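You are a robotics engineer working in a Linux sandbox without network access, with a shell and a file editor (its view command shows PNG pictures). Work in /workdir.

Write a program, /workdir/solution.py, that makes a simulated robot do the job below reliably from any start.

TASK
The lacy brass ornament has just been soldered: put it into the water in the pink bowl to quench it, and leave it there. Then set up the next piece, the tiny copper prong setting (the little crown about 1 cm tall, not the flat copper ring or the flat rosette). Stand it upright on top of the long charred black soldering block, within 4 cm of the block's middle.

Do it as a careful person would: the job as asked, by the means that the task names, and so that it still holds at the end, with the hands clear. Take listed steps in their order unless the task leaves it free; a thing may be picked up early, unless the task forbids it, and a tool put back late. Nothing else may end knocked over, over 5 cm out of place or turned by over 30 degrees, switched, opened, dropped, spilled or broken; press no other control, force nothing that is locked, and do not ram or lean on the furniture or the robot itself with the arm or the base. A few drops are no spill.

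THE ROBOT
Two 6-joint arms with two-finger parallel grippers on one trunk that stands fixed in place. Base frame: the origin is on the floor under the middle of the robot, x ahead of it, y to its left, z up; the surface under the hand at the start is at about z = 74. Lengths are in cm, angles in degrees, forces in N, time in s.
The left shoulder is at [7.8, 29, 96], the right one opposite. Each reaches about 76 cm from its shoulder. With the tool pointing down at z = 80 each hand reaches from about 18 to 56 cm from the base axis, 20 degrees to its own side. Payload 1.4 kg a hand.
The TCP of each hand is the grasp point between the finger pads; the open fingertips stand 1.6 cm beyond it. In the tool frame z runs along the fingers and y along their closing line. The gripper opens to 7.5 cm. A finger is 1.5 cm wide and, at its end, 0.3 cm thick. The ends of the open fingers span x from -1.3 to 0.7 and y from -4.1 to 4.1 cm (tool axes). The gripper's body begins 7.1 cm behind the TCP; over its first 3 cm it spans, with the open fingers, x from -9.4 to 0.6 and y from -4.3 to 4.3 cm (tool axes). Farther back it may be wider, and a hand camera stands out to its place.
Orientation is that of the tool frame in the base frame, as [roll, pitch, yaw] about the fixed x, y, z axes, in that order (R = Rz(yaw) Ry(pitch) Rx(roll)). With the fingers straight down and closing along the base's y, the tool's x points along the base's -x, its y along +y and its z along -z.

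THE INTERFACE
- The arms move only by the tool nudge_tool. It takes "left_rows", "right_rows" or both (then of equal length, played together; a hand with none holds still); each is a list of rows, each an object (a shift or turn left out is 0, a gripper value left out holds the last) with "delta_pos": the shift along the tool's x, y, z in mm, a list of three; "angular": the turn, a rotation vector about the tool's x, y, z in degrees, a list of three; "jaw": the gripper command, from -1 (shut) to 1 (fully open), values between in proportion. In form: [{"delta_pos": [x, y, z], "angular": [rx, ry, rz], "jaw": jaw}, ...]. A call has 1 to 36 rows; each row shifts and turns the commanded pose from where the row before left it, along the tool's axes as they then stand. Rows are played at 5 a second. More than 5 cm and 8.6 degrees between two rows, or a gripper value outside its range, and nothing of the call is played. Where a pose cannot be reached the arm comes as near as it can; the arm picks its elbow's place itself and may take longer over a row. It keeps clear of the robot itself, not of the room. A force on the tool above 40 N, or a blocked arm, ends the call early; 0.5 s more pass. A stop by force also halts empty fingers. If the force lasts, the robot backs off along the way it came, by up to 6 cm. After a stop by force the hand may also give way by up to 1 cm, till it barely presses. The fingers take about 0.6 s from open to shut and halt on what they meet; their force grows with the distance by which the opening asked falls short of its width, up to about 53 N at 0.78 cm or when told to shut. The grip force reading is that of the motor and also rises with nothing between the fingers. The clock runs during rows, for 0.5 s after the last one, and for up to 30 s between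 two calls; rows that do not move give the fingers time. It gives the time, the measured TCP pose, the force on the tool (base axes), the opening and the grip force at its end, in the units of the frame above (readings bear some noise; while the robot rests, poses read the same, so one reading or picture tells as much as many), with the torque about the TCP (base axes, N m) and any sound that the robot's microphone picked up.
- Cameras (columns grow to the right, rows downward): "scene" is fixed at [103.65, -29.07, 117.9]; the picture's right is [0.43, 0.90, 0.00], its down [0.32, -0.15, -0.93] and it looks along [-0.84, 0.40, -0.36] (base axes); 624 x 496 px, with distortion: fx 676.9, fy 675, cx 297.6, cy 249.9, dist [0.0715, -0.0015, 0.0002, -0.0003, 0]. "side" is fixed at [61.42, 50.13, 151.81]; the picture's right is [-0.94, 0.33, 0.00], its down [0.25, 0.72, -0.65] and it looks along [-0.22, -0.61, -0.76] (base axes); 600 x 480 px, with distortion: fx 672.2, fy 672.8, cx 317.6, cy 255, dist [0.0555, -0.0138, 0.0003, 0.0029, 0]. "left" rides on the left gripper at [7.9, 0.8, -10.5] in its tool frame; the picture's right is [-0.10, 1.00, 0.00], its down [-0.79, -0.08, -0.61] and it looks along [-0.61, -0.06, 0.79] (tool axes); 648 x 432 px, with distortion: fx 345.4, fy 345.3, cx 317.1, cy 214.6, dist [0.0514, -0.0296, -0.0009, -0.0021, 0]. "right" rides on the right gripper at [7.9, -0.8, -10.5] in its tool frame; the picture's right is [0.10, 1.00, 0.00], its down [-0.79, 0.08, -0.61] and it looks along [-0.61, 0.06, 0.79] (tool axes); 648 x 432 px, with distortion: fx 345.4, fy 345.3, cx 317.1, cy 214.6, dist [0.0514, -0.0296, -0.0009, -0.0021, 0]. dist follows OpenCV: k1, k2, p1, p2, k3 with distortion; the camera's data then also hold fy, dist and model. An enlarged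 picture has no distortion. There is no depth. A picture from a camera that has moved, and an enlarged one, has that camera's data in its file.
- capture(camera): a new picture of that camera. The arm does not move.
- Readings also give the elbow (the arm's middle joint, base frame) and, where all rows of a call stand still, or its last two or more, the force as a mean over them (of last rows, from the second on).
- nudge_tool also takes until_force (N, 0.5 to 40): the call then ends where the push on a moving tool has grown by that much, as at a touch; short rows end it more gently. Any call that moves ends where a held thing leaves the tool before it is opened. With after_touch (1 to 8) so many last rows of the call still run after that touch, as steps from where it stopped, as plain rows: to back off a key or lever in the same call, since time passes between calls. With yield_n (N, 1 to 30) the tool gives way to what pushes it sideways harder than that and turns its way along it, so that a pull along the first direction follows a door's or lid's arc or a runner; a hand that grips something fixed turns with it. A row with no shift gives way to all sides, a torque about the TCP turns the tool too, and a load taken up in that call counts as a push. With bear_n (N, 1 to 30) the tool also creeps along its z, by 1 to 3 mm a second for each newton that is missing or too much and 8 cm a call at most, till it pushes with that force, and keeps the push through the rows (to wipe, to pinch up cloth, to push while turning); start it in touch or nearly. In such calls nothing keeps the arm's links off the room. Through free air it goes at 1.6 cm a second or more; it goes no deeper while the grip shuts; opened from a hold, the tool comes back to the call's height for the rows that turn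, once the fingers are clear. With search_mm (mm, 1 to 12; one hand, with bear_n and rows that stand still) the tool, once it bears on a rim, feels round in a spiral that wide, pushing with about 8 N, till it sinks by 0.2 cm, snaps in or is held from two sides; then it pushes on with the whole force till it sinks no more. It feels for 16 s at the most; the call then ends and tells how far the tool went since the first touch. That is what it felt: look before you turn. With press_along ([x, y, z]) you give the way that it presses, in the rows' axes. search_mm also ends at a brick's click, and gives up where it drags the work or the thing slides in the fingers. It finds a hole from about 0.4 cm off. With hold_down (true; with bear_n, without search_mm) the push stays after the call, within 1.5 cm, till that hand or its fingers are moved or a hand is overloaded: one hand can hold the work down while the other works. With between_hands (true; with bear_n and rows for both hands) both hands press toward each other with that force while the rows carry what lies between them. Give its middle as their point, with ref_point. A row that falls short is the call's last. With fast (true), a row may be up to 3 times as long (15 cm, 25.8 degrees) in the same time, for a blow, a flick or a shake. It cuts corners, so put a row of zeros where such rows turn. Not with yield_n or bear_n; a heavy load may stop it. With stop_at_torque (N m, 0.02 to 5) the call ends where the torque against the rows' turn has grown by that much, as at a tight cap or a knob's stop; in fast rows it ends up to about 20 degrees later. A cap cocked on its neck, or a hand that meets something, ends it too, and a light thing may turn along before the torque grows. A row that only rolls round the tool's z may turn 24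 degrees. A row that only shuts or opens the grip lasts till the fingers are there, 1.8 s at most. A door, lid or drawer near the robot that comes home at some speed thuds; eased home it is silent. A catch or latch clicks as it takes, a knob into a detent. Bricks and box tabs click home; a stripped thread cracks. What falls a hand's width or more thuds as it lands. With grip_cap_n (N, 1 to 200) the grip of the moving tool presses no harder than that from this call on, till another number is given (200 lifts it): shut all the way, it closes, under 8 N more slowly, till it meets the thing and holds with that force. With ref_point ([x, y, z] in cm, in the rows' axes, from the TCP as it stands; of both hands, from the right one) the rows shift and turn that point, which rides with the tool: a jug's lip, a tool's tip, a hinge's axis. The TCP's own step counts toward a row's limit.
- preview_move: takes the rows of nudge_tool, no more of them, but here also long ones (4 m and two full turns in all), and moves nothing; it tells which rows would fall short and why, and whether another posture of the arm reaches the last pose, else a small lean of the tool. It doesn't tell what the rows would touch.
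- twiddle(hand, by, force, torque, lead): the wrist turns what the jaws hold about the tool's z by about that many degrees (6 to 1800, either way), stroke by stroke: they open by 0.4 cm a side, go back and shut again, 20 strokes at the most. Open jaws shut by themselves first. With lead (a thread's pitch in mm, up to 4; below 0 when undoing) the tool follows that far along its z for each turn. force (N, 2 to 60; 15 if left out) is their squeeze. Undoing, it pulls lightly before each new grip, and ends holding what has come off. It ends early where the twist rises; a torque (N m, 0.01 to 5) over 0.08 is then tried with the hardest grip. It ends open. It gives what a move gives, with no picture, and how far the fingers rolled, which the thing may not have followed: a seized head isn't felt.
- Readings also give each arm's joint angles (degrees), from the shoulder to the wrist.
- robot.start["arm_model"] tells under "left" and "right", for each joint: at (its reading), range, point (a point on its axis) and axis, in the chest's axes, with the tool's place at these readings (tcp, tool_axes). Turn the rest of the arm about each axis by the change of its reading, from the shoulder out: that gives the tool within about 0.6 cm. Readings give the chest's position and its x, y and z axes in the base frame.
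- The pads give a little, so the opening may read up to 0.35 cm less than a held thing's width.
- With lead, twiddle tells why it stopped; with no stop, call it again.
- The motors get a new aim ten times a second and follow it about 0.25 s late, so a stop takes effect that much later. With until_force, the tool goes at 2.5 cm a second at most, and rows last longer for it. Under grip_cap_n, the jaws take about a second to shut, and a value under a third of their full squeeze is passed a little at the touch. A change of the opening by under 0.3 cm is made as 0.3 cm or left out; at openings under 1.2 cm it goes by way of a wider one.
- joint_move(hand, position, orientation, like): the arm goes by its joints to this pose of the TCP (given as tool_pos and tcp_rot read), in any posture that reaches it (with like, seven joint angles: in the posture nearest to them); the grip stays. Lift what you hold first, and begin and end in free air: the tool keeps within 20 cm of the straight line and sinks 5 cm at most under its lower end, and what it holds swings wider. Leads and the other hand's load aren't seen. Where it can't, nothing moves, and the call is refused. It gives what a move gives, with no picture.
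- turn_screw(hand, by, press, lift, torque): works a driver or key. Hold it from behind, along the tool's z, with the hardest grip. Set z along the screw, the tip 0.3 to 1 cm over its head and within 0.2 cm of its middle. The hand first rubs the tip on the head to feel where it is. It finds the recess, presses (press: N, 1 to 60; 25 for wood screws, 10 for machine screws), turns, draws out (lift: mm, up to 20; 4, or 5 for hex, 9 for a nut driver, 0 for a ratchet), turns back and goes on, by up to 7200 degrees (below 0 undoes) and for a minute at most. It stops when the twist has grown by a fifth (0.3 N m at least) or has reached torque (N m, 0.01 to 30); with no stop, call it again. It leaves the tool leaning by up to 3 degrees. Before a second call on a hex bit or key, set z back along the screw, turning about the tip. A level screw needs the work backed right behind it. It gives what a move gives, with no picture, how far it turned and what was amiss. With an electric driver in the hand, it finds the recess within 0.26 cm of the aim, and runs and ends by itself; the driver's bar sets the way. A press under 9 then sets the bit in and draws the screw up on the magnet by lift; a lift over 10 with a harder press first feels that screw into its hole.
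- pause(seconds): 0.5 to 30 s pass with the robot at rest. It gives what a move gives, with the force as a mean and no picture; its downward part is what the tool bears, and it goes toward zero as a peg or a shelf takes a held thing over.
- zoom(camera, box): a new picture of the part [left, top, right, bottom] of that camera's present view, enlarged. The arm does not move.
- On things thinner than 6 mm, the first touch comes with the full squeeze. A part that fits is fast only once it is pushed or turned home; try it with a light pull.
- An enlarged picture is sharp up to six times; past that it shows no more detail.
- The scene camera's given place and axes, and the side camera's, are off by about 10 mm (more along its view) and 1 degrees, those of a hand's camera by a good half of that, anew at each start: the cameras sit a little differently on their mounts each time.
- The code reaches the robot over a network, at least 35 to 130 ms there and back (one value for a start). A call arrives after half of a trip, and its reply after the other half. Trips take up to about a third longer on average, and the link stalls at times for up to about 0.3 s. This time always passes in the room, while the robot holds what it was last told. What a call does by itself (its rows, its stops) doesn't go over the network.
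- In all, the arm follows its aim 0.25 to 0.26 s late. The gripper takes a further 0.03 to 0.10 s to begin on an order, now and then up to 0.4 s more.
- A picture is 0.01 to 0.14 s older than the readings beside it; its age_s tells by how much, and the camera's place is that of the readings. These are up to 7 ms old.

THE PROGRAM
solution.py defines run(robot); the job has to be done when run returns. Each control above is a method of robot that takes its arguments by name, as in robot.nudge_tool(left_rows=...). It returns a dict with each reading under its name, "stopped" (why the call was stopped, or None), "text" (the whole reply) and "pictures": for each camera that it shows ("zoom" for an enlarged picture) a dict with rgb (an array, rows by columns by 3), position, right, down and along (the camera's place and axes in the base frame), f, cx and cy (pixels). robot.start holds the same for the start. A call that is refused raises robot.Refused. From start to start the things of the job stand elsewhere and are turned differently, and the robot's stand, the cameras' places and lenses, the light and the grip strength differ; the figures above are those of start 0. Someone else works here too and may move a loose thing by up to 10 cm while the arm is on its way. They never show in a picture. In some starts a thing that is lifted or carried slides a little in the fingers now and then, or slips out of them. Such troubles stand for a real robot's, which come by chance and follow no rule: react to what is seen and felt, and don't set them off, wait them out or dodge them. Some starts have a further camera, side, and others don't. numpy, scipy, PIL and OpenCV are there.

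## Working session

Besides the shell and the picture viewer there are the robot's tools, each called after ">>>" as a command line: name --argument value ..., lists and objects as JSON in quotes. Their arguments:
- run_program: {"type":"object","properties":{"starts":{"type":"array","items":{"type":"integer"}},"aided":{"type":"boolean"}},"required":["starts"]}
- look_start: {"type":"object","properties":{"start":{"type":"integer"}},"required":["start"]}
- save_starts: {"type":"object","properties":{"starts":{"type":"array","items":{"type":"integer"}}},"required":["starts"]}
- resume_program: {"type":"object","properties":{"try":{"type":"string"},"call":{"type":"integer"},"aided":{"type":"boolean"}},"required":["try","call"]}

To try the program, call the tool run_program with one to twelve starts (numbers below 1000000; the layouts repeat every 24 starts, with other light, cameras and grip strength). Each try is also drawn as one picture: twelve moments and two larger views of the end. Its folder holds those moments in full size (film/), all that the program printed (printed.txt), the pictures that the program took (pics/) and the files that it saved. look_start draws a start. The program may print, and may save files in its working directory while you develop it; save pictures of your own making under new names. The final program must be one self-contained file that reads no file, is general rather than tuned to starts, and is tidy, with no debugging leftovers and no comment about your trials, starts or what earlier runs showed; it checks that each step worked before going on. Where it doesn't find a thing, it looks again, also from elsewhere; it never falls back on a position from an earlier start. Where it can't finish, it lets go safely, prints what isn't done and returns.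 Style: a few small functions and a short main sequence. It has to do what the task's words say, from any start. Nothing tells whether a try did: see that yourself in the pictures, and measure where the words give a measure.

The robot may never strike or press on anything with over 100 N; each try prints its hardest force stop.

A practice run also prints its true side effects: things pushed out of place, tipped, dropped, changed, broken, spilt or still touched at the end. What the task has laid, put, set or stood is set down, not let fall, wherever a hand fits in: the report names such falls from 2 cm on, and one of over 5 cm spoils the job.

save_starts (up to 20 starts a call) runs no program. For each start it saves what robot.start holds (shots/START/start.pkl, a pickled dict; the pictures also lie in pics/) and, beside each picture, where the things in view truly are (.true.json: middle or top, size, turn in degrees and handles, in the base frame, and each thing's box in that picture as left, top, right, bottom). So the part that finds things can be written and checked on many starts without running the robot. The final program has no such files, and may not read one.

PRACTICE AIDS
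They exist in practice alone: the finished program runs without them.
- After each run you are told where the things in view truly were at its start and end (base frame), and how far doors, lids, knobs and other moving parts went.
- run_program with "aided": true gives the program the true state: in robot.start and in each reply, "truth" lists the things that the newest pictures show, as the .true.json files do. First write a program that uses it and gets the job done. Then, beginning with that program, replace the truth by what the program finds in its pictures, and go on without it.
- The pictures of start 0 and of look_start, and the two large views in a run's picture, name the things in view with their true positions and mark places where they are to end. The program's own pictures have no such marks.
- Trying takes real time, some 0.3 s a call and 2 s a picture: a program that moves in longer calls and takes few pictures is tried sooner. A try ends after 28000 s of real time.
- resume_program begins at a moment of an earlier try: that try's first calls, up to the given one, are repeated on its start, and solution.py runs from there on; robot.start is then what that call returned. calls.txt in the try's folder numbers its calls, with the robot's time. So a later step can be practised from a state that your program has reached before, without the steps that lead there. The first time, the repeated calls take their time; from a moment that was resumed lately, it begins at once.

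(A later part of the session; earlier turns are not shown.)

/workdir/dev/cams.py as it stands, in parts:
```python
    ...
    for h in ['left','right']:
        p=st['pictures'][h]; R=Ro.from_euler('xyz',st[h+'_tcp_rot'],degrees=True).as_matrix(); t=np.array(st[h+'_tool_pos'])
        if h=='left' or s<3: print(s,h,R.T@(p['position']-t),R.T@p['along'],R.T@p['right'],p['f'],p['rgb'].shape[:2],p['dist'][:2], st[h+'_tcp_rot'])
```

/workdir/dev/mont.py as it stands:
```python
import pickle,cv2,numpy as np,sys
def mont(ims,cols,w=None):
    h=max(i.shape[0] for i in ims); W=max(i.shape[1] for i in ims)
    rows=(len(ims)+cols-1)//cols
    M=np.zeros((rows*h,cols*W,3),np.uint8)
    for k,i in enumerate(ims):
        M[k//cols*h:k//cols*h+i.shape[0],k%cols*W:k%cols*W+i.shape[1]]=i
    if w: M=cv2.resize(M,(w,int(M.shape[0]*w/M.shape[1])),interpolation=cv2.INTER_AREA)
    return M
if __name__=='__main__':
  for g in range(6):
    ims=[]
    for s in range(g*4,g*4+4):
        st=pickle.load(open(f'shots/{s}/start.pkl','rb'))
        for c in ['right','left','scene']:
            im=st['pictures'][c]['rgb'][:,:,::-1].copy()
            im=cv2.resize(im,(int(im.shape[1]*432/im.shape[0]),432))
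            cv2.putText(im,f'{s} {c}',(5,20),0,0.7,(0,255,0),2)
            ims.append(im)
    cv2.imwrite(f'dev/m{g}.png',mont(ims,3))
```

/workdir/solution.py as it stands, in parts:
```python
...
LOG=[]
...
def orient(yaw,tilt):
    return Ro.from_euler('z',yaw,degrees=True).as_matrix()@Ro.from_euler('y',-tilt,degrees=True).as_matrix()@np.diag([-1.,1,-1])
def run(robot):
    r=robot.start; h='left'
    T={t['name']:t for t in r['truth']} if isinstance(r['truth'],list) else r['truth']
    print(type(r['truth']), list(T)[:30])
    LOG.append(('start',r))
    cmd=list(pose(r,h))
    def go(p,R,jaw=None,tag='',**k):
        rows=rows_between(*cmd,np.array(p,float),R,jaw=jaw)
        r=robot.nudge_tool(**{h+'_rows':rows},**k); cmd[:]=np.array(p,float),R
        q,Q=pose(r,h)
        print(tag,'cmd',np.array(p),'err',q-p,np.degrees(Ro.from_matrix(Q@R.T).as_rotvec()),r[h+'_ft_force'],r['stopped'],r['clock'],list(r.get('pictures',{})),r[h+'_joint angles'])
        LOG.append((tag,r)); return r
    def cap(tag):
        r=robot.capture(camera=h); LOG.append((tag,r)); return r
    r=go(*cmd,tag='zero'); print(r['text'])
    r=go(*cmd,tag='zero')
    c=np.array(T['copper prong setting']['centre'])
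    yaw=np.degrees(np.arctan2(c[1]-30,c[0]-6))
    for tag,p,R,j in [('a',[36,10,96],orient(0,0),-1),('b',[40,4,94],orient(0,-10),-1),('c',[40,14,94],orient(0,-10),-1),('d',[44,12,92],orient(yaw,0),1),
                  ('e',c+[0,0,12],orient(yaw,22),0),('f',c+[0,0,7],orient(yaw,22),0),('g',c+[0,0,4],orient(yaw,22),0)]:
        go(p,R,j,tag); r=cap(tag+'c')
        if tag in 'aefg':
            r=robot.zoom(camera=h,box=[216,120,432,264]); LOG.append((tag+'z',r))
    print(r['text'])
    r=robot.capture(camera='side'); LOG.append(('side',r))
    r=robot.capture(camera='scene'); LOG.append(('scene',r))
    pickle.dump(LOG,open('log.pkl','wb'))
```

View /workdir/dev/a.png

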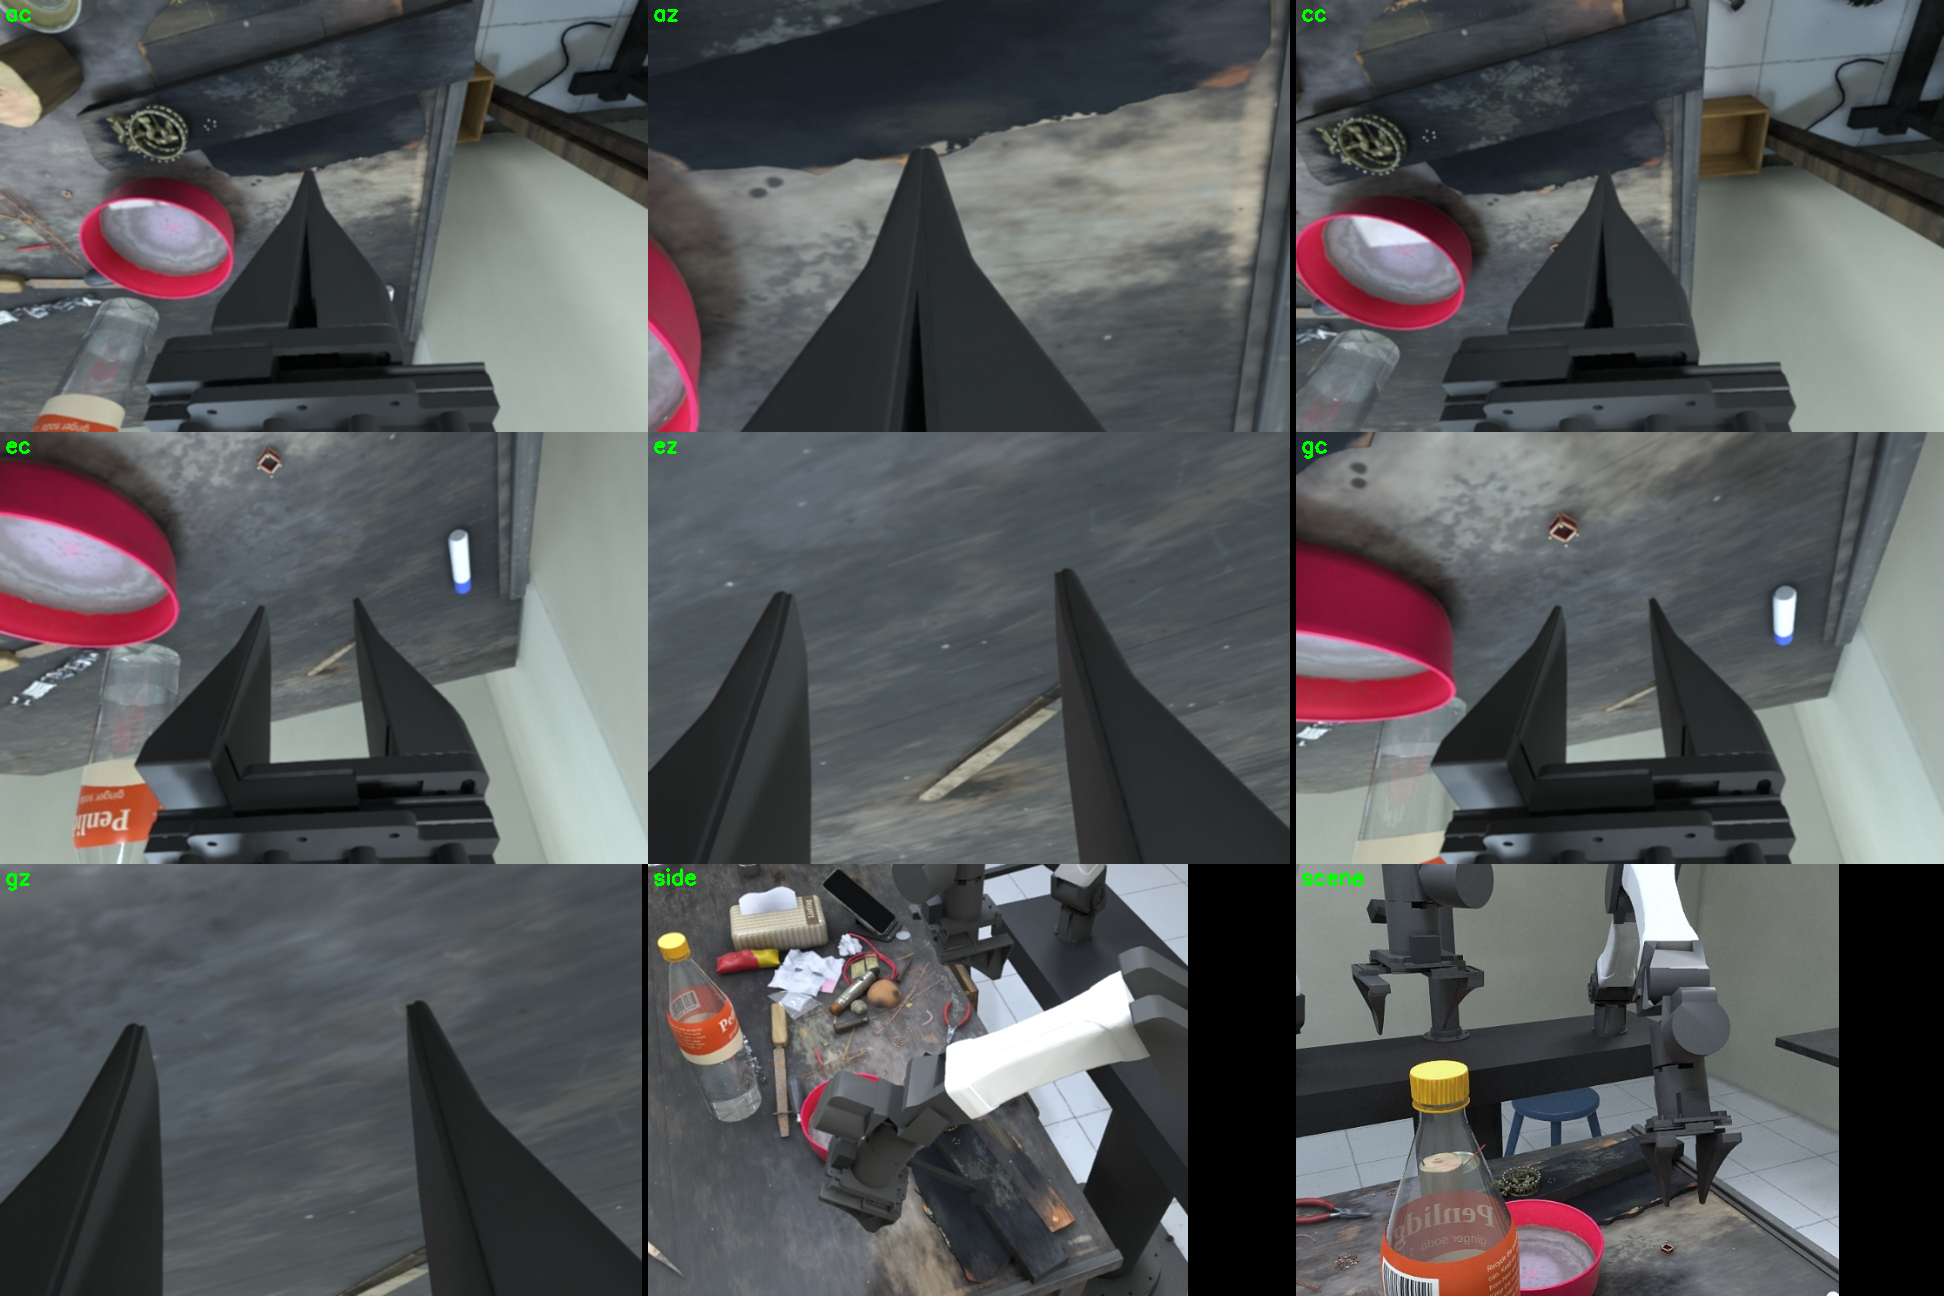

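```bash
cd /workdir; cat > dev/gt.py <<'E'
import pickle,numpy as np,json,cv2,itertools
from scipy.spatial.transform import Rotation as Ro
from scipy.optimize import least_squares
np.set_printoptions(precision=2,suppress=True,linewidth=200)
def KD(p): return np.array([[p['f'],0,p['cx']],[0,p.get('fy',p['f']),p['cy']],[0,0,1.]]), np.array(p.get('dist',np.zeros(5)),float)
def camR(p):
    R=np.c_[p['right'],p['down'],p['along']]; u,s,v=np.linalg.svd(R); return u@v
def proj(p,R,t,X):
    K,D=KD(p); Y=(np.atleast_2d(X)-t)@R
    return cv2.projectPoints(Y,np.zeros(3),np.zeros(3),K,D)[0][:,0]
S=np.array(list(itertools.product([-.5,.5],repeat=3)))
def corners(t): return np.array(t['centre'])+Ro.from_euler('z',t['yaw'],degrees=True).apply(S*t['size'])
def fit(p,things,verbose=False):
    H,W=p['rgb'].shape[:2]; R0=camR(p); t0=np.array(p['position'])
    th=[t for t in things if 'box' in t and 'size' in t and t['tilt']<2 and 'pliers' not in t['name']]
    def res(x):
        R=Ro.from_rotvec(x[:3]).as_matrix()@R0; out=[]
        for t in th:
            u=proj(p,R,t0+x[3:],corners(t)); b=np.r_[u.min(0),u.max(0)]; B=np.array(t['box'],float)
            ok=(B>np.array([1,1,1,1]))&(B<np.array([W-2,H-2,W-2,H-2]))
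            out.append((b-B)*ok)
        if verbose and x is sol_x[0]:
            for t,o in zip(th,out): print('    ',t['name'],o)
        return np.r_[np.concatenate(out),x[3:]*0.05,x[:3]*0.5]
    sol_x=[None]
    s=least_squares(res,np.zeros(6),loss='soft_l1'); sol_x[0]=s.x; r=res(s.x)
    return Ro.from_rotvec(s.x[:3]).as_matrix()@R0,t0+s.x[3:],s.x,np.sqrt(np.mean(r**2)),len(th)
if __name__=='__main__':
    for s in range(24):
        st=pickle.load(open(f'/workdir/shots/{s}/start.pkl','rb'))
        o=''
        for h in ['left','right']:
            th=json.load(open(f'/workdir/shots/{s}/pics/000_{h}.true.json'))['things']
            R,t,x,e,n=fit(st['pictures'][h],th,s==0 and h=='left')
            o+=f' {h} rot {np.degrees(x[:3])} pos {x[3:]} e {e:.2f} n {n}'
        print(s,o)
    L=pickle.load(open('/workdir/runs/003_start0/log.pkl','rb'))
    for tag,r in L:
        if 'left' in r.get('pictures',{}) and tag!='start':
            R,t,x,e,n=fit(r['pictures']['left'],r['truth']); print(tag,np.degrees(x[:3]),x[3:],e,n)
    print(L[4][1].keys(), L[4][1]['truth'][0])
E
python3 dev/gt.py
```

```text
     brass filigree ornament [ 0.28 -7.68 12.81 -1.14]
     pink quench bowl [-22.59 -12.4   43.89  23.33]
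     copper prong setting [-0.45 -0.31 -1.15  0.43]
     charred soldering block [-25.84   1.88   0.8   -1.1 ]
     round wooden block [-0.   -2.51 17.    3.28]
     flux dish [ 0.   -0.78 23.87  0.02]
     sooted clay tile [-11.38   7.33  -0.27  12.19]
     broken black tile [-16.06 -17.85  -2.74   4.49]
     tiny copper rosette [1.87 0.09 4.03 0.08]
0  left rot [3.08 1.45 1.5 ] pos [ 0.91 -1.61  4.05] e 11.82 n 9 right rot [2.01 4.12 1.84] pos [ 1.52 -2.56  2.17] e 12.45 n 12
1  left rot [ 5.6  -2.71 -3.22] pos [-2.01 -2.22  0.77] e 20.57 n 11 right rot [1.52 4.22 1.75] pos [ 2.94 -2.52  2.55] e 15.03 n 13
2  left rot [ 4.88 -4.77  1.86] pos [-2.14 -4.41  2.45] e 10.17 n 12 right rot [-1.89  5.72  0.31] pos [ 1.65 -1.7   1.76] e 15.84 n 11
3  left rot [5.23 5.02 2.33] pos [ 1.75 -1.63  3.37] e 10.97 n 9 right rot [ 0.29  2.58 -2.2 ] pos [ 0.12 -0.6   2.99] e 7.80 n 11
4  left rot [-5.08  6.31 -2.63] pos [2.26 4.48 3.94] e 7.54 n 4 right rot [ 1.42 18.65 -0.04] pos [11.35 -0.85  3.17] e 15.33 n 13
5  left rot [ 2.42 -3.21 -2.63] pos [-2.21 -2.25  1.08] e 9.74 n 12 right rot [ 2.18 -2.04 -0.16] pos [-0.56 -0.61  0.45] e 6.50 n 13
6  left rot [-5.5   3.16 -1.54] pos [1.81 3.38 1.12] e 15.06 n 5 right rot [-0.36  6.23 -4.36] pos [2.12 2.37 2.72] e 13.66 n 13
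7  left rot [ 5.1   7.01 -4.87] pos [4.19 0.84 3.69] e 13.48 n 9 right rot [1.95 6.33 0.26] pos [ 2.5  -2.97  1.43] e 10.43 n 12
8  left rot [2.16 3.69 3.91] pos [ 0.43 -2.06  4.17] e 8.22 n 7 right rot [ 1.27 -0.12 -2.63] pos [1.01 0.11 1.14] e 6.73 n 13
9  left rot [1.61 3.12 1.24] pos [ 1.13 -0.84  2.62] e 11.26 n 9 right rot [ 2.6   0.64 -3.3 ] pos [-0.25 -0.75  0.93] e 5.39 n 11
10  left rot [ 2.07 -1.07  1.03] pos [-0.07  0.06  0.23] e 12.40 n 9 right rot [1.58 0.05 2.82] pos [ 0.81 -0.39  1.5 ] e 13.76 n 12
11  left rot [ 1.79  2.33 -1.69] pos [ 1.42 -0.46  1.88] e 9.67 n 10 right rot [ 4.19  1.48 -0.12] pos [-0.01 -1.61  0.72] e 9.20 n 11
12  left rot [-0.19  3.64  2.1 ] pos [ 2.04 -0.79  2.88] e 10.63 n 9 right rot [-0.69  2.02 -2.94] pos [ 0.95 -0.03  0.44] e 7.47 n 13
13  left rot [1.67 1.66 2.07] pos [ 0.37 -0.91  3.25] e 11.01 n 9 right rot [2.82 5.18 0.44] pos [ 3.81 -1.11  2.19] e 14.05 n 12
14  left rot [-7.29 -0.02 -6.15] pos [ 0.44  7.75 -2.19] e 16.46 n 8 right rot [ 1.56  0.74 -3.17] pos [1.13 0.38 0.29] e 6.57 n 13
15  left rot [0.25 0.45 1.09] pos [-0.21 -1.51  4.72] e 11.51 n 4 right rot [ 2.82 15.99 -1.7 ] pos [10.87 -2.33  2.3 ] e 9.62 n 10
16  left rot [ 5.62 -1.91  1.76] pos [-0.52 -2.94  1.25] e 7.11 n 12 right rot [ 3.02  2.26 -3.99] pos [0.35 0.1  0.97] e 3.73 n 11
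17  left rot [3.85 0.88 1.33] pos [-0.8  -3.87  3.87] e 10.85 n 9 right rot [ 0.48  4.47 -4.19] pos [2.54 0.04 2.56] e 11.65 n 12
18  left rot [ 1.31  2.89 -1.59] pos [ 1.09 -0.85  4.08] e 10.87 n 9 right rot [ 0.24  6.84 -0.84] pos [ 2.67 -1.16  2.09] e 10.18 n 12
19  left rot [2.86 1.01 2.89] pos [-0.68 -3.96  4.04] e 11.19 n 9 right rot [ 4.48  2.1  -0.09] pos [ 0.95 -1.53  2.69] e 14.11 n 11
20  left rot [ 2.78  7.4  -0.03] pos [3.01 0.05 3.03] e 10.33 n 10 right rot [ 2.12 -0.02  0.76] pos [-1.02 -0.26  1.51] e 10.02 n 13
21  left rot [2.93 2.33 2.87] pos [ 0.1  -2.12  2.79] e 10.28 n 9 right rot [ 0.19  2.38 -0.84] pos [ 3.49 -0.73  0.25] e 15.37 n 10
22  left rot [5.43 4.64 0.64] pos [ 2.87 -0.97  1.76] e 13.21 n 9 right rot [0.59 1.63 0.31] pos [ 1.74 -0.46  1.87] e 14.94 n 12
23  left rot [ 2.21  5.28 -0.91] pos [ 1.66 -0.66  2.18] e 9.81 n 10 right rot [3.24 3.41 2.99] pos [ 3.   -2.25  0.59] e 19.49 n 11Traceback (most recent call last):
  File "/workdir/dev/gt.py", line 40, in <module>
    R,t,x,e,n=fit(r['pictures']['left'],r['truth']); print(tag,np.degrees(x[:3]),x[3:],e,n)
              ~~~^^^^^^^^^^^^^^^^^^^^^^^^^^^^^^^^^^
  File "/workdir/dev/gt.py", line 26, in fit
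    s=least_squares(res,np.zeros(6),loss='soft_l1'); sol_x[0]=s.x; r=res(s.x)
    return func(*args, **kwargs)
    vector_fun = VectorFunction(
        fun_wrapped,
    ...<6 lines>...
        workers=workers
    )
    self._update_fun()
    ~~~~~~~~~~~~~~~~^^
    self.f = self.fun_wrapped(xp_copy(self.x))
             ~~~~~~~~~~~~~~~~^^^^^^^^^^^^^^^^^
    return np.atleast_1d(self.fun(x))
                         ~~~~~~~~^^^
    return self.f(x, *self.args, **self.kwargs)
           ~~~~~~^^^^^^^^^^^^^^^^^^^^^^^^^^^^^^
  File "/workdir/dev/gt.py", line 24, in res
    return np.r_[np.concatenate(out),x[3:]*0.05,x[:3]*0.5]
                 ~~~~~~~~~~~~~~^^^^^
ValueError: need at least one array to concatenate
```

```bash
cd /workdir; python3 - <<'E'
src=open('solution.py').read()
head=src[:src.index("    r=go(*cmd,tag='zero'); print")]
open('dev/exp_head.py','w').write(head)
open('solution.py','w').write(head+'''
    c=np.array(T['copper prong setting']['centre'])
    yaw=np.degrees(np.arctan2(c[1]-30,c[0]-6))
    cap('s')
    for p in ([36,18,96],[42,14,94],[42,6,94],[46,10,90]):
        go(p,orient(-10,0),1,'v'); cap('vc')
    R=orient(yaw,18)
    c=c+[0,0,0]
    for dz in (12,8,5):
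        go(c+[0,0,dz],R,-0.2,f'dz{dz}'); cap('c')
    go(*cmd,tag='zero');go(*cmd,tag='zero')
    for k in range(4): go(cmd[0]+[0,0.1,0],R,None,'y+1mm')
    for k in range(4): go(cmd[0]-[0,0.1,0],R,None,'y-1mm')
    for k in range(4): go(cmd[0]-[0.1,0,0],R,None,'x-1mm')
    for k in range(4): go(cmd[0]+[0.1,0,0],R,None,'x+1mm')
    for dz in (4,3,2.5,2,1.5,1,0.5,0,-0.5,-1,0,1,2,3):
        go(c+[0,0,dz],R,-0.2,f'dz{dz}'); cap('c')
        if dz in (3,1,-1):
            r=robot.zoom(camera=h,box=[256,130,364,202]); LOG.append(('z',r))
    pickle.dump(LOG,open('log.pkl','wb'))
''')
E
python3 - <<'E'
import pickle,numpy as np
for s in (0,4,7,13):
    st=pickle.load(open(f'/workdir/shots/{s}/start.pkl','rb'))
    m=st['arm_model']['left']; P=np.array(m['point']); print(P[0],np.linalg.norm(np.diff(P,axis=0),axis=1),np.linalg.norm(P[-1]-m['tcp']))
E
```

```text
[ 6.   30.   -4.09] [ 4.5531857   0.         26.3946093  25.22870984  8.39339026  5.29620619] 13.81641415129121
[ 6.   30.   -4.09] [ 4.55159313  0.         26.4017632  25.22737799  8.38175996  5.29036861] 13.822423810605722
[ 6.   30.   -4.09] [ 4.5545362   0.         26.39435925 25.22386965  8.38367461  5.30137718] 13.82023516442466
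[ 6.   30.   -4.09] [ 4.55242792  0.         26.39895831 25.21976011  8.39196044  5.29666876] 13.822738513044367
```

>>> run_program --starts '[0]' --aided true

```text
start 0: the program ran to its end; ended at 35 s after 66 calls; force stops 0; side effects: none; picture: runs/004_start0/film.png
truly, at the start (base frame, cm): brass filigree ornament middle [40.4, -4.1, 78.2], turned -90.0 degrees; pink quench bowl middle [54.0, -8.0, 76.8], turned -90.0 degrees; copper prong setting middle [55.9, 8.8, 74.4], turned -159.0 degrees; charred soldering block middle [38.6, 6.8, 76.1], turned -90.0 degrees; round wooden block middle [35.3, -12.5, 78.1], turned -90.0 degrees; flux brush middle [28.7, -6.4, 76.8], turned -91.0 degrees; flux dish middle [28.9, -8.6, 75.5], turned -90.0 degrees; copper halo ring middle [28.5, -17.8, 74.1], turned -90.0 degrees; sooted clay tile middle [33.9, 7.4, 74.4], turned -90.0 degrees; steel binding wire middle [34.0, -21.0, 74.0], turned -90.0 degrees; chain nose pliers handle middle [28.4, -26.7, 74.5], turned to 0.0 degrees (shut 0.0, open 35.0); jump ring middle [36.5, -25.2, 74.0], turned -90.0 degrees; broken black tile middle [43.7, 9.8, 74.4], turned -90.0 degrees; chain nose pliers middle [31.2, -26.6, 74.5], turned -90.0 degrees; bent copper strip middle [34.6, -29.9, 74.0], turned -90.0 degrees; tiny copper rosette middle [48.5, -18.1, 74.1], turned -90.0 degrees
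truly, at the end (base frame, cm): brass filigree ornament middle [40.4, -4.1, 78.2], turned -90.0 degrees; pink quench bowl middle [54.0, -8.0, 76.8], turned -90.0 degrees; copper prong setting middle [55.9, 8.8, 74.4], turned -159.0 degrees; charred soldering block middle [38.6, 6.8, 76.1], turned -90.0 degrees; broken black tile middle [43.7, 9.8, 74.4], turned -90.0 degrees; blue capped marker middle [73.9, 18.8, 74.7], turned -92.0 degrees; sooted clay tile middle [33.9, 7.4, 74.4], turned -90.0 degrees; round wooden block middle [35.3, -12.5, 78.1], turned -90.0 degrees; flux brush middle [28.7, -6.4, 76.8], turned -91.0 degrees; blue lined tool drawer middle [44.5, -11.2, 67.2], slid to 0.0 (shut 0.0, open 33.0); marker cap middle [77.6, 18.7, 74.7], turned -92.0 degrees; flux dish middle [28.9, -8.6, 75.5], turned -90.0 degrees; copper halo ring middle [28.5, -17.8, 74.1], turned -90.0 degrees; steel binding wire middle [34.0, -21.0, 74.0], turned -90.0 degrees; black pin vice middle [63.0, -17.1, 75.2], turned -90.0 degrees; tiny copper rosette middle [48.5, -18.1, 74.1], turned -90.0 degrees
truly, parts that move: chain nose pliers handle turns from 0 (shut) to 35 (open) degrees: 0 at the start, 0 to 0 on the way, 0 at the end; blue lined tool drawer slides from 0 (shut) to 330 (open) mm: 0 at the start, 0 to 0 on the way, 0 at the end
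1 -0.19] [2.9, -1.5, -2.1] None 20.4 [] [23.2, 64.9, 0.0, 48.3, 49.7, 90.3, -0.1]
x+1mm cmd [55.7  8.8 79.4] err [-0.27  0.18 -0.52] [ 0.58  0.62 -0.09] [-3.7, 0.9, -0.9] None 21.2 [] [23.1, 65.0, 0.0, 47.9, 49.9, 90.3, -0.1]
x+1mm cmd [55.8  8.8 79.4] err [-0.04  0.06 -0.07] [ 0.34  0.07 -0.09] [-6.9, 3.6, 0.4] None 22.0 [] [23.1, 65.1, 0.0, 46.8, 50.3, 90.3, -0.1]
x+1mm cmd [55.9  8.8 79.4] err [-0.13  0.06 -0.06] [ 0.34  0.07 -0.09] [-5.3, 1.5, -0.1] None 22.7 [] [23.1, 65.1, 0.0, 46.8, 50.3, 90.3, -0.1]
dz4 cmd [55.9  8.8 78.4] err [ 0.25 -0.21  0.93] [-0.09 -0.94 -0.19] [2.6, -0.5, 0.9] None 23.5 [] [23.2, 65.0, 0.0, 47.1, 49.0, 90.3, -0.1]
dz3 cmd [55.9  8.8 77.4] err [ 0.17 -0.08  0.91] [-0.01 -0.76 -0.09] [0.5, -0.9, 1.0] None 24.4 [] [23.1, 65.5, 0.0, 48.4, 47.4, 90.3, -0.1]
dz2.5 cmd [55.9  8.8 76.9] err [ 0.19 -0.07  0.89] [-0.01 -0.76 -0.09] [0.0, 0.0, 1.6] None 25.3 [] [23.1, 66.0, 0.0, 48.8, 46.6, 90.3, -0.1]
dz2 cmd [55.9  8.8 76.4] err [ 0.19 -0.09  0.91] [ 0.03 -0.66 -0.09] [-4.1, 1.6, 2.8] None 26.1 [] [23.1, 66.5, 0.0, 48.9, 46.1, 90.3, -0.1]
dz1.5 cmd [55.9  8.8 75.9] err [ 0.16 -0.16  0.87] [ 0.03 -0.66 -0.19] [-0.8, -0.2, 2.0] None 26.9 [] [23.2, 66.9, 0.0, 49.3, 45.2, 90.3, -0.1]
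dz1 cmd [55.9  8.8 75.4] err [ 0.18 -0.13  0.79] [ 0.07 -0.57 -0.09] [-0.7, -0.2, 1.8] None 27.8 [] [23.1, 67.6, 0.0, 49.3, 44.6, 90.3, -0.1]
dz0.5 cmd [55.9  8.8 74.9] err [ 0.26 -0.08  0.89] [-0.01 -0.76 -0.09] [-0.4, 0.1, 2.3] None 28.7 [] [23.1, 67.9, 0.0, 49.6, 43.9, 90.3, -0.1]
dz0 cmd [55.9  8.8 74.4] err [ 0.27 -0.1   1.26] [ 0.03 -0.66 -0.09] [-8.5, 3.4, 3.3] None 29.6 [] [23.1, 68.2, 0.0, 49.3, 43.9, 90.3, -0.1]
dz-0.5 cmd [55.9  8.8 73.9] err [ 0.27 -0.1   1.73] [ 0.03 -0.66 -0.09] [-8.4, 3.9, 5.2] None 30.4 [] [23.1, 68.2, 0.0, 49.3, 43.9, 90.3, -0.1]
dz-1 cmd [55.9  8.8 73.4] err [ 0.27 -0.08  2.21] [ 0.03 -0.66 -0.09] [-10.0, 4.8, 6.1] None 31.3 [] [23.1, 68.2, 0.0, 49.3, 43.9, 90.3, -0.1]
dz0 cmd [55.9  8.8 74.4] err [ 0.27 -0.11  1.28] [ 0.03 -0.66 -0.09] [-8.5, 4.2, 2.8] None 32.2 [] [23.1, 68.2, 0.0, 49.2, 44.0, 90.3, -0.1]
dz1 cmd [55.9  8.8 75.4] err [ 0.15 -0.09  0.34] [ 0.14 -0.39 -0.09] [1.0, -0.6, 0.1] None 33.0 [] [23.1, 68.1, 0.0, 49.2, 44.4, 90.3, -0.1]
dz2 cmd [55.9  8.8 76.4] err [-0.07 -0.04 -0.63] [ 0.34  0.07 -0.09] [0.1, 0.5, -0.9] None 33.9 [] [23.2, 68.1, 0.0, 49.1, 45.0, 90.3, -0.1]
dz3 cmd [55.9  8.8 77.4] err [-0.53  0.18 -1.38] [ 0.81  1.18 -0.09] [1.8, -0.3, -2.5] None 34.7 [] [23.2, 67.9, 0.0, 48.8, 46.8, 90.3, -0.1]
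```

```bash
cd /workdir; head -24 runs/004_start0/printed.txt | cut -c1-190; python3 - <<'E'
import pickle,cv2,sys
sys.path.insert(0,'dev')
from mont import mont
L=pickle.load(open('runs/004_start0/log.pkl','rb'))
ims=[]
for t,r in L:
    if t in ('z',):
        for c,p in r['pictures'].items():
            im=p['rgb'][:,:,::-1].copy()
            im=cv2.resize(im,(int(im.shape[1]*432/im.shape[0]),432))
            cv2.putText(im,t,(5,20),0,0.7,(0,255,0),2); ims.append(im)
cv2.imwrite('dev/a.png',mont(ims,3))
E
```

```text
<class 'list'> ['brass filigree ornament', 'pink quench bowl', 'copper prong setting', 'charred soldering block', 'round wooden block', 'flux brush', 'flux dish', 'copper halo ring', 'sooted
v cmd [36 18 96] err [-0.31  0.14  0.17] [ 0.3  -0.05 -0.1 ] [0.9, -0.7, -0.6] None 1.3 [] [20.5, 20.2, 0.0, 84.9, 75.0, 90.3, 10.4]
v cmd [42 14 94] err [-0.13  0.17  0.45] [-0.01 -0.61 -0.2 ] [-8.1, 3.5, -3.6] None 2.5 [] [22.5, 37.5, 0.0, 62.6, 79.3, 90.2, 12.3]
v cmd [42  6 94] err [-0.11  0.18  0.15] [-0.2  -0.57 -0.3 ] [-8.5, 5.7, -4.2] None 4.0 [] [31.5, 50.2, 0.0, 41.5, 87.8, 90.1, 21.3]
v cmd [46 10 90] err [-0.38 -0.11  0.38] [ 0.1  -0.02  0.1 ] [0.8, -0.7, 0.7] None 5.2 [] [25.4, 55.0, 0.0, 41.3, 83.7, 90.2, 15.6]
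dz12 cmd [55.9  8.8 86.4] err [-0.17 -0.21  0.36] [0.25 0.11 0.38] [-7.1, 3.1, -0.7] None 6.8 [] [23.4, 66.2, 0.0, 27.6, 68.4, 90.4, 0.6]
dz8 cmd [55.9  8.8 82.4] err [ 0.13 -0.25  0.1 ] [ 0.18 -0.07 -0.02] [7.6, -5.0, 0.8] None 7.9 [] [23.3, 65.2, 0.0, 39.4, 57.4, 90.2, 0.1]
dz5 cmd [55.9  8.8 79.4] err [ 0.3  -0.34  0.88] [-0.18 -0.9  -0.02] [4.1, -2.4, 0.7] None 8.9 [] [23.3, 65.1, 0.0, 44.7, 51.3, 90.3, 0.2]
zero cmd [55.9  8.8 79.4] err [ 0.29 -0.32  0.85] [-0.14 -0.81 -0.02] [0.1, -0.6, 2.0] None 9.8 [] [23.3, 65.2, 0.0, 44.7, 51.4, 90.3, 0.2]
zero cmd [55.9  8.8 79.4] err [ 0.29 -0.32  0.84] [-0.14 -0.81 -0.02] [0.5, -0.4, 1.6] None 10.5 [] [23.3, 65.2, 0.0, 44.7, 51.4, 90.3, 0.2]
y+1mm cmd [55.9  8.9 79.4] err [ 0.23 -0.21  0.57] [-0.02 -0.53 -0.02] [1.0, -1.8, 1.3] None 11.3 [] [23.1, 65.2, 0.0, 45.3, 51.1, 90.3, 0.0]
y+1mm cmd [55.9  9.  79.4] err [ 0.22 -0.3   0.56] [-0.02 -0.53 -0.02] [0.8, -1.0, 1.5] None 12.0 [] [23.1, 65.2, 0.0, 45.3, 51.1, 90.3, 0.0]
y+1mm cmd [55.9  9.1 79.4] err [ 0.12 -0.26  0.32] [ 0.18 -0.3   0.01] [2.5, -1.3, 1.1] None 12.8 [] [23.0, 65.1, 0.0, 45.9, 50.8, 90.2, -0.1]
y+1mm cmd [55.9  9.2 79.4] err [-0.04 -0.22  0.05] [ 0.3  -0.02  0.01] [9.7, -5.4, -1.3] None 13.6 [] [23.0, 65.0, 0.0, 46.7, 50.4, 90.2, -0.1]
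y-1mm cmd [55.9  9.1 79.4] err [-0.12 -0.09 -0.03] [0.38 0.16 0.01] [-4.8, 1.3, -0.3] None 14.3 [] [23.0, 65.1, 0.0, 46.6, 50.6, 90.2, -0.1]
y-1mm cmd [55.9  9.  79.4] err [ 0.06 -0.07  0.17] [ 0.26 -0.11  0.01] [-6.0, 2.6, -0.5] None 15.1 [] [23.0, 65.2, 0.0, 46.1, 50.7, 90.3, -0.1]
y-1mm cmd [55.9  8.9 79.4] err [ 0.05 -0.01  0.19] [ 0.22 -0.2   0.01] [-4.7, 1.7, 0.4] None 15.9 [] [23.0, 65.2, 0.0, 46.1, 50.7, 90.3, -0.1]
y-1mm cmd [55.9  8.8 79.4] err [0.04 0.03 0.19] [ 0.22 -0.2   0.01] [-4.4, 2.1, -0.6] None 16.6 [] [23.0, 65.2, 0.0, 46.1, 50.7, 90.3, -0.1]
x-1mm cmd [55.8  8.8 79.4] err [0.1  0.01 0.21] [ 0.22 -0.2  -0.09] [4.1, -1.8, -0.1] None 17.4 [] [23.1, 65.1, 0.0, 46.2, 50.6, 90.3, -0.1]
x-1mm cmd [55.7  8.8 79.4] err [ 0.04  0.06 -0.09] [ 0.34  0.07 -0.09] [3.9, -1.4, -0.7] None 18.2 [] [23.1, 65.1, 0.0, 46.9, 50.2, 90.3, -0.1]
x-1mm cmd [55.6  8.8 79.4] err [-0.03  0.12 -0.36] [ 0.5   0.44 -0.09] [4.5, -2.3, -0.2] None 18.9 [] [23.1, 65.0, 0.0, 47.5, 50.0, 90.3, -0.1]
x-1mm cmd [55.5  8.8 79.4] err [-0.14  0.18 -0.63] [ 0.62  0.72 -0.09] [5.8, -2.7, -0.8] None 19.7 [] [23.2, 64.9, 0.0, 48.3, 49.7, 90.3, -0.1]
x+1mm cmd [55.6  8.8 79.4] err [-0.24  0.17 -0.64] [ 0.66  0.81 -0.19] [2.9, -1.5, -2.1] None 20.4 [] [23.2, 64.9, 0.0, 48.3, 49.7, 90.3, -0.1]
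x+1mm cmd [55.7  8.8 79.4] err [-0.27  0.18 -0.52] [ 0.58  0.62 -0.09] [-3.7, 0.9, -0.9] None 21.2 [] [23.1, 65.0, 0.0, 47.9, 49.9, 90.3, -0.1]
```

View /workdir/dev/a.png

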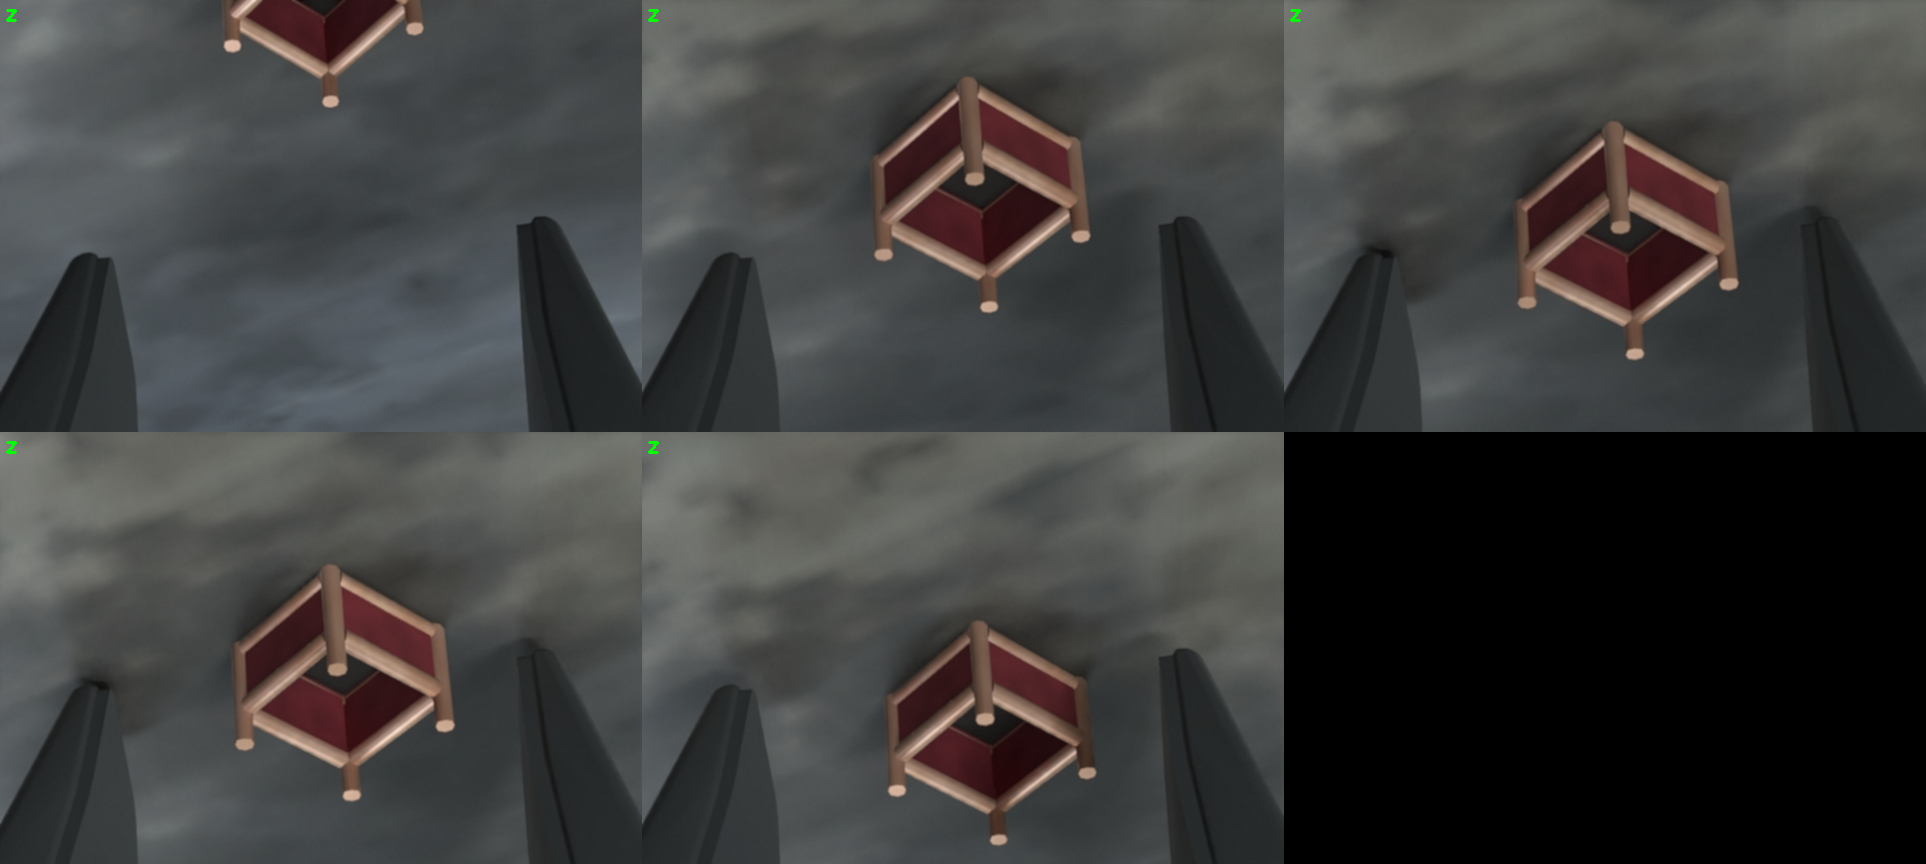

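```bash
cd /workdir; cat > dev/grip.py <<'E'
import sys; sys.path.insert(0,'dev')
from gt import *
from mont import mont
best=[]
for s in range(24):
    st=pickle.load(open(f'/workdir/shots/{s}/start.pkl','rb'))
    for c in ('scene','side'):
        p=st['pictures'][c]
        for h in ('left','right'):
            t=np.array(st[h+'_tool_pos']); d=t+[0,0,6]-p['position']; D=np.linalg.norm(d); d/=D
            u=proj(p,camR(p),p['position'],[t-[0,0,2],t+[-9,0,14],t+[9,0,12]])
            H,W=p['rgb'].shape[:2]
            if (u>0).all() and (u<[W,H]).all(): best.append((s,c,h,d,D))
def view(s,c,h,ax):
    st=pickle.load(open(f'/workdir/shots/{s}/start.pkl','rb')); p=st['pictures'][c]
    t=np.array(st[h+'_tool_pos']); R=Ro.from_euler('xyz',st[h+'_tcp_rot'],degrees=True).as_matrix()
    a,z=np.meshgrid(np.arange(-13,13,1/30),np.arange(-20,4,1/30))
    P=np.zeros(a.shape+(3,)); P[...,ax]=a; P[...,2]=z
    u=proj(p,camR(p),p['position'],P.reshape(-1,3)@R.T+t).reshape(a.shape+(2,)).astype('f')
    im=cv2.remap(p['rgb'][:,:,::-1],u[...,0],u[...,1],cv2.INTER_CUBIC)
    im=(255*(im/255.)**0.6).astype('u1')
    for k in range(-12,13,2): cv2.line(im,((k+13)*30,0),((k+13)*30,720),(0,200,0) if k else (0,0,255),1); cv2.putText(im,str(k),((k+13)*30,12),0,.4,(0,0,255))
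    for k in range(-20,4,2): cv2.line(im,(0,(k+20)*30),(780,(k+20)*30),(0,200,0) if k else (0,0,255),1); cv2.putText(im,str(k),(0,(k+20)*30),0,.4,(0,0,255))
    return im
a=sorted([b for b in best if (b[2]=='left')==(b[3][1]<0)],key=lambda b:-abs(b[3][1]))[0]; b=sorted(best,key=lambda b:-abs(b[3][0]))[0]
print(a,b)
cv2.imwrite('dev/a.png',mont([view(*a[:3],0),view(*b[:3],1)],2))
E
python3 dev/grip.py
```

```text
(22, 'scene', 'right', array([ 0.17,  0.96, -0.22]), np.float64(62.25173089963041)) (16, 'scene', 'left', array([-1.  ,  0.03, -0.03]), np.float64(87.60332128407005))
```

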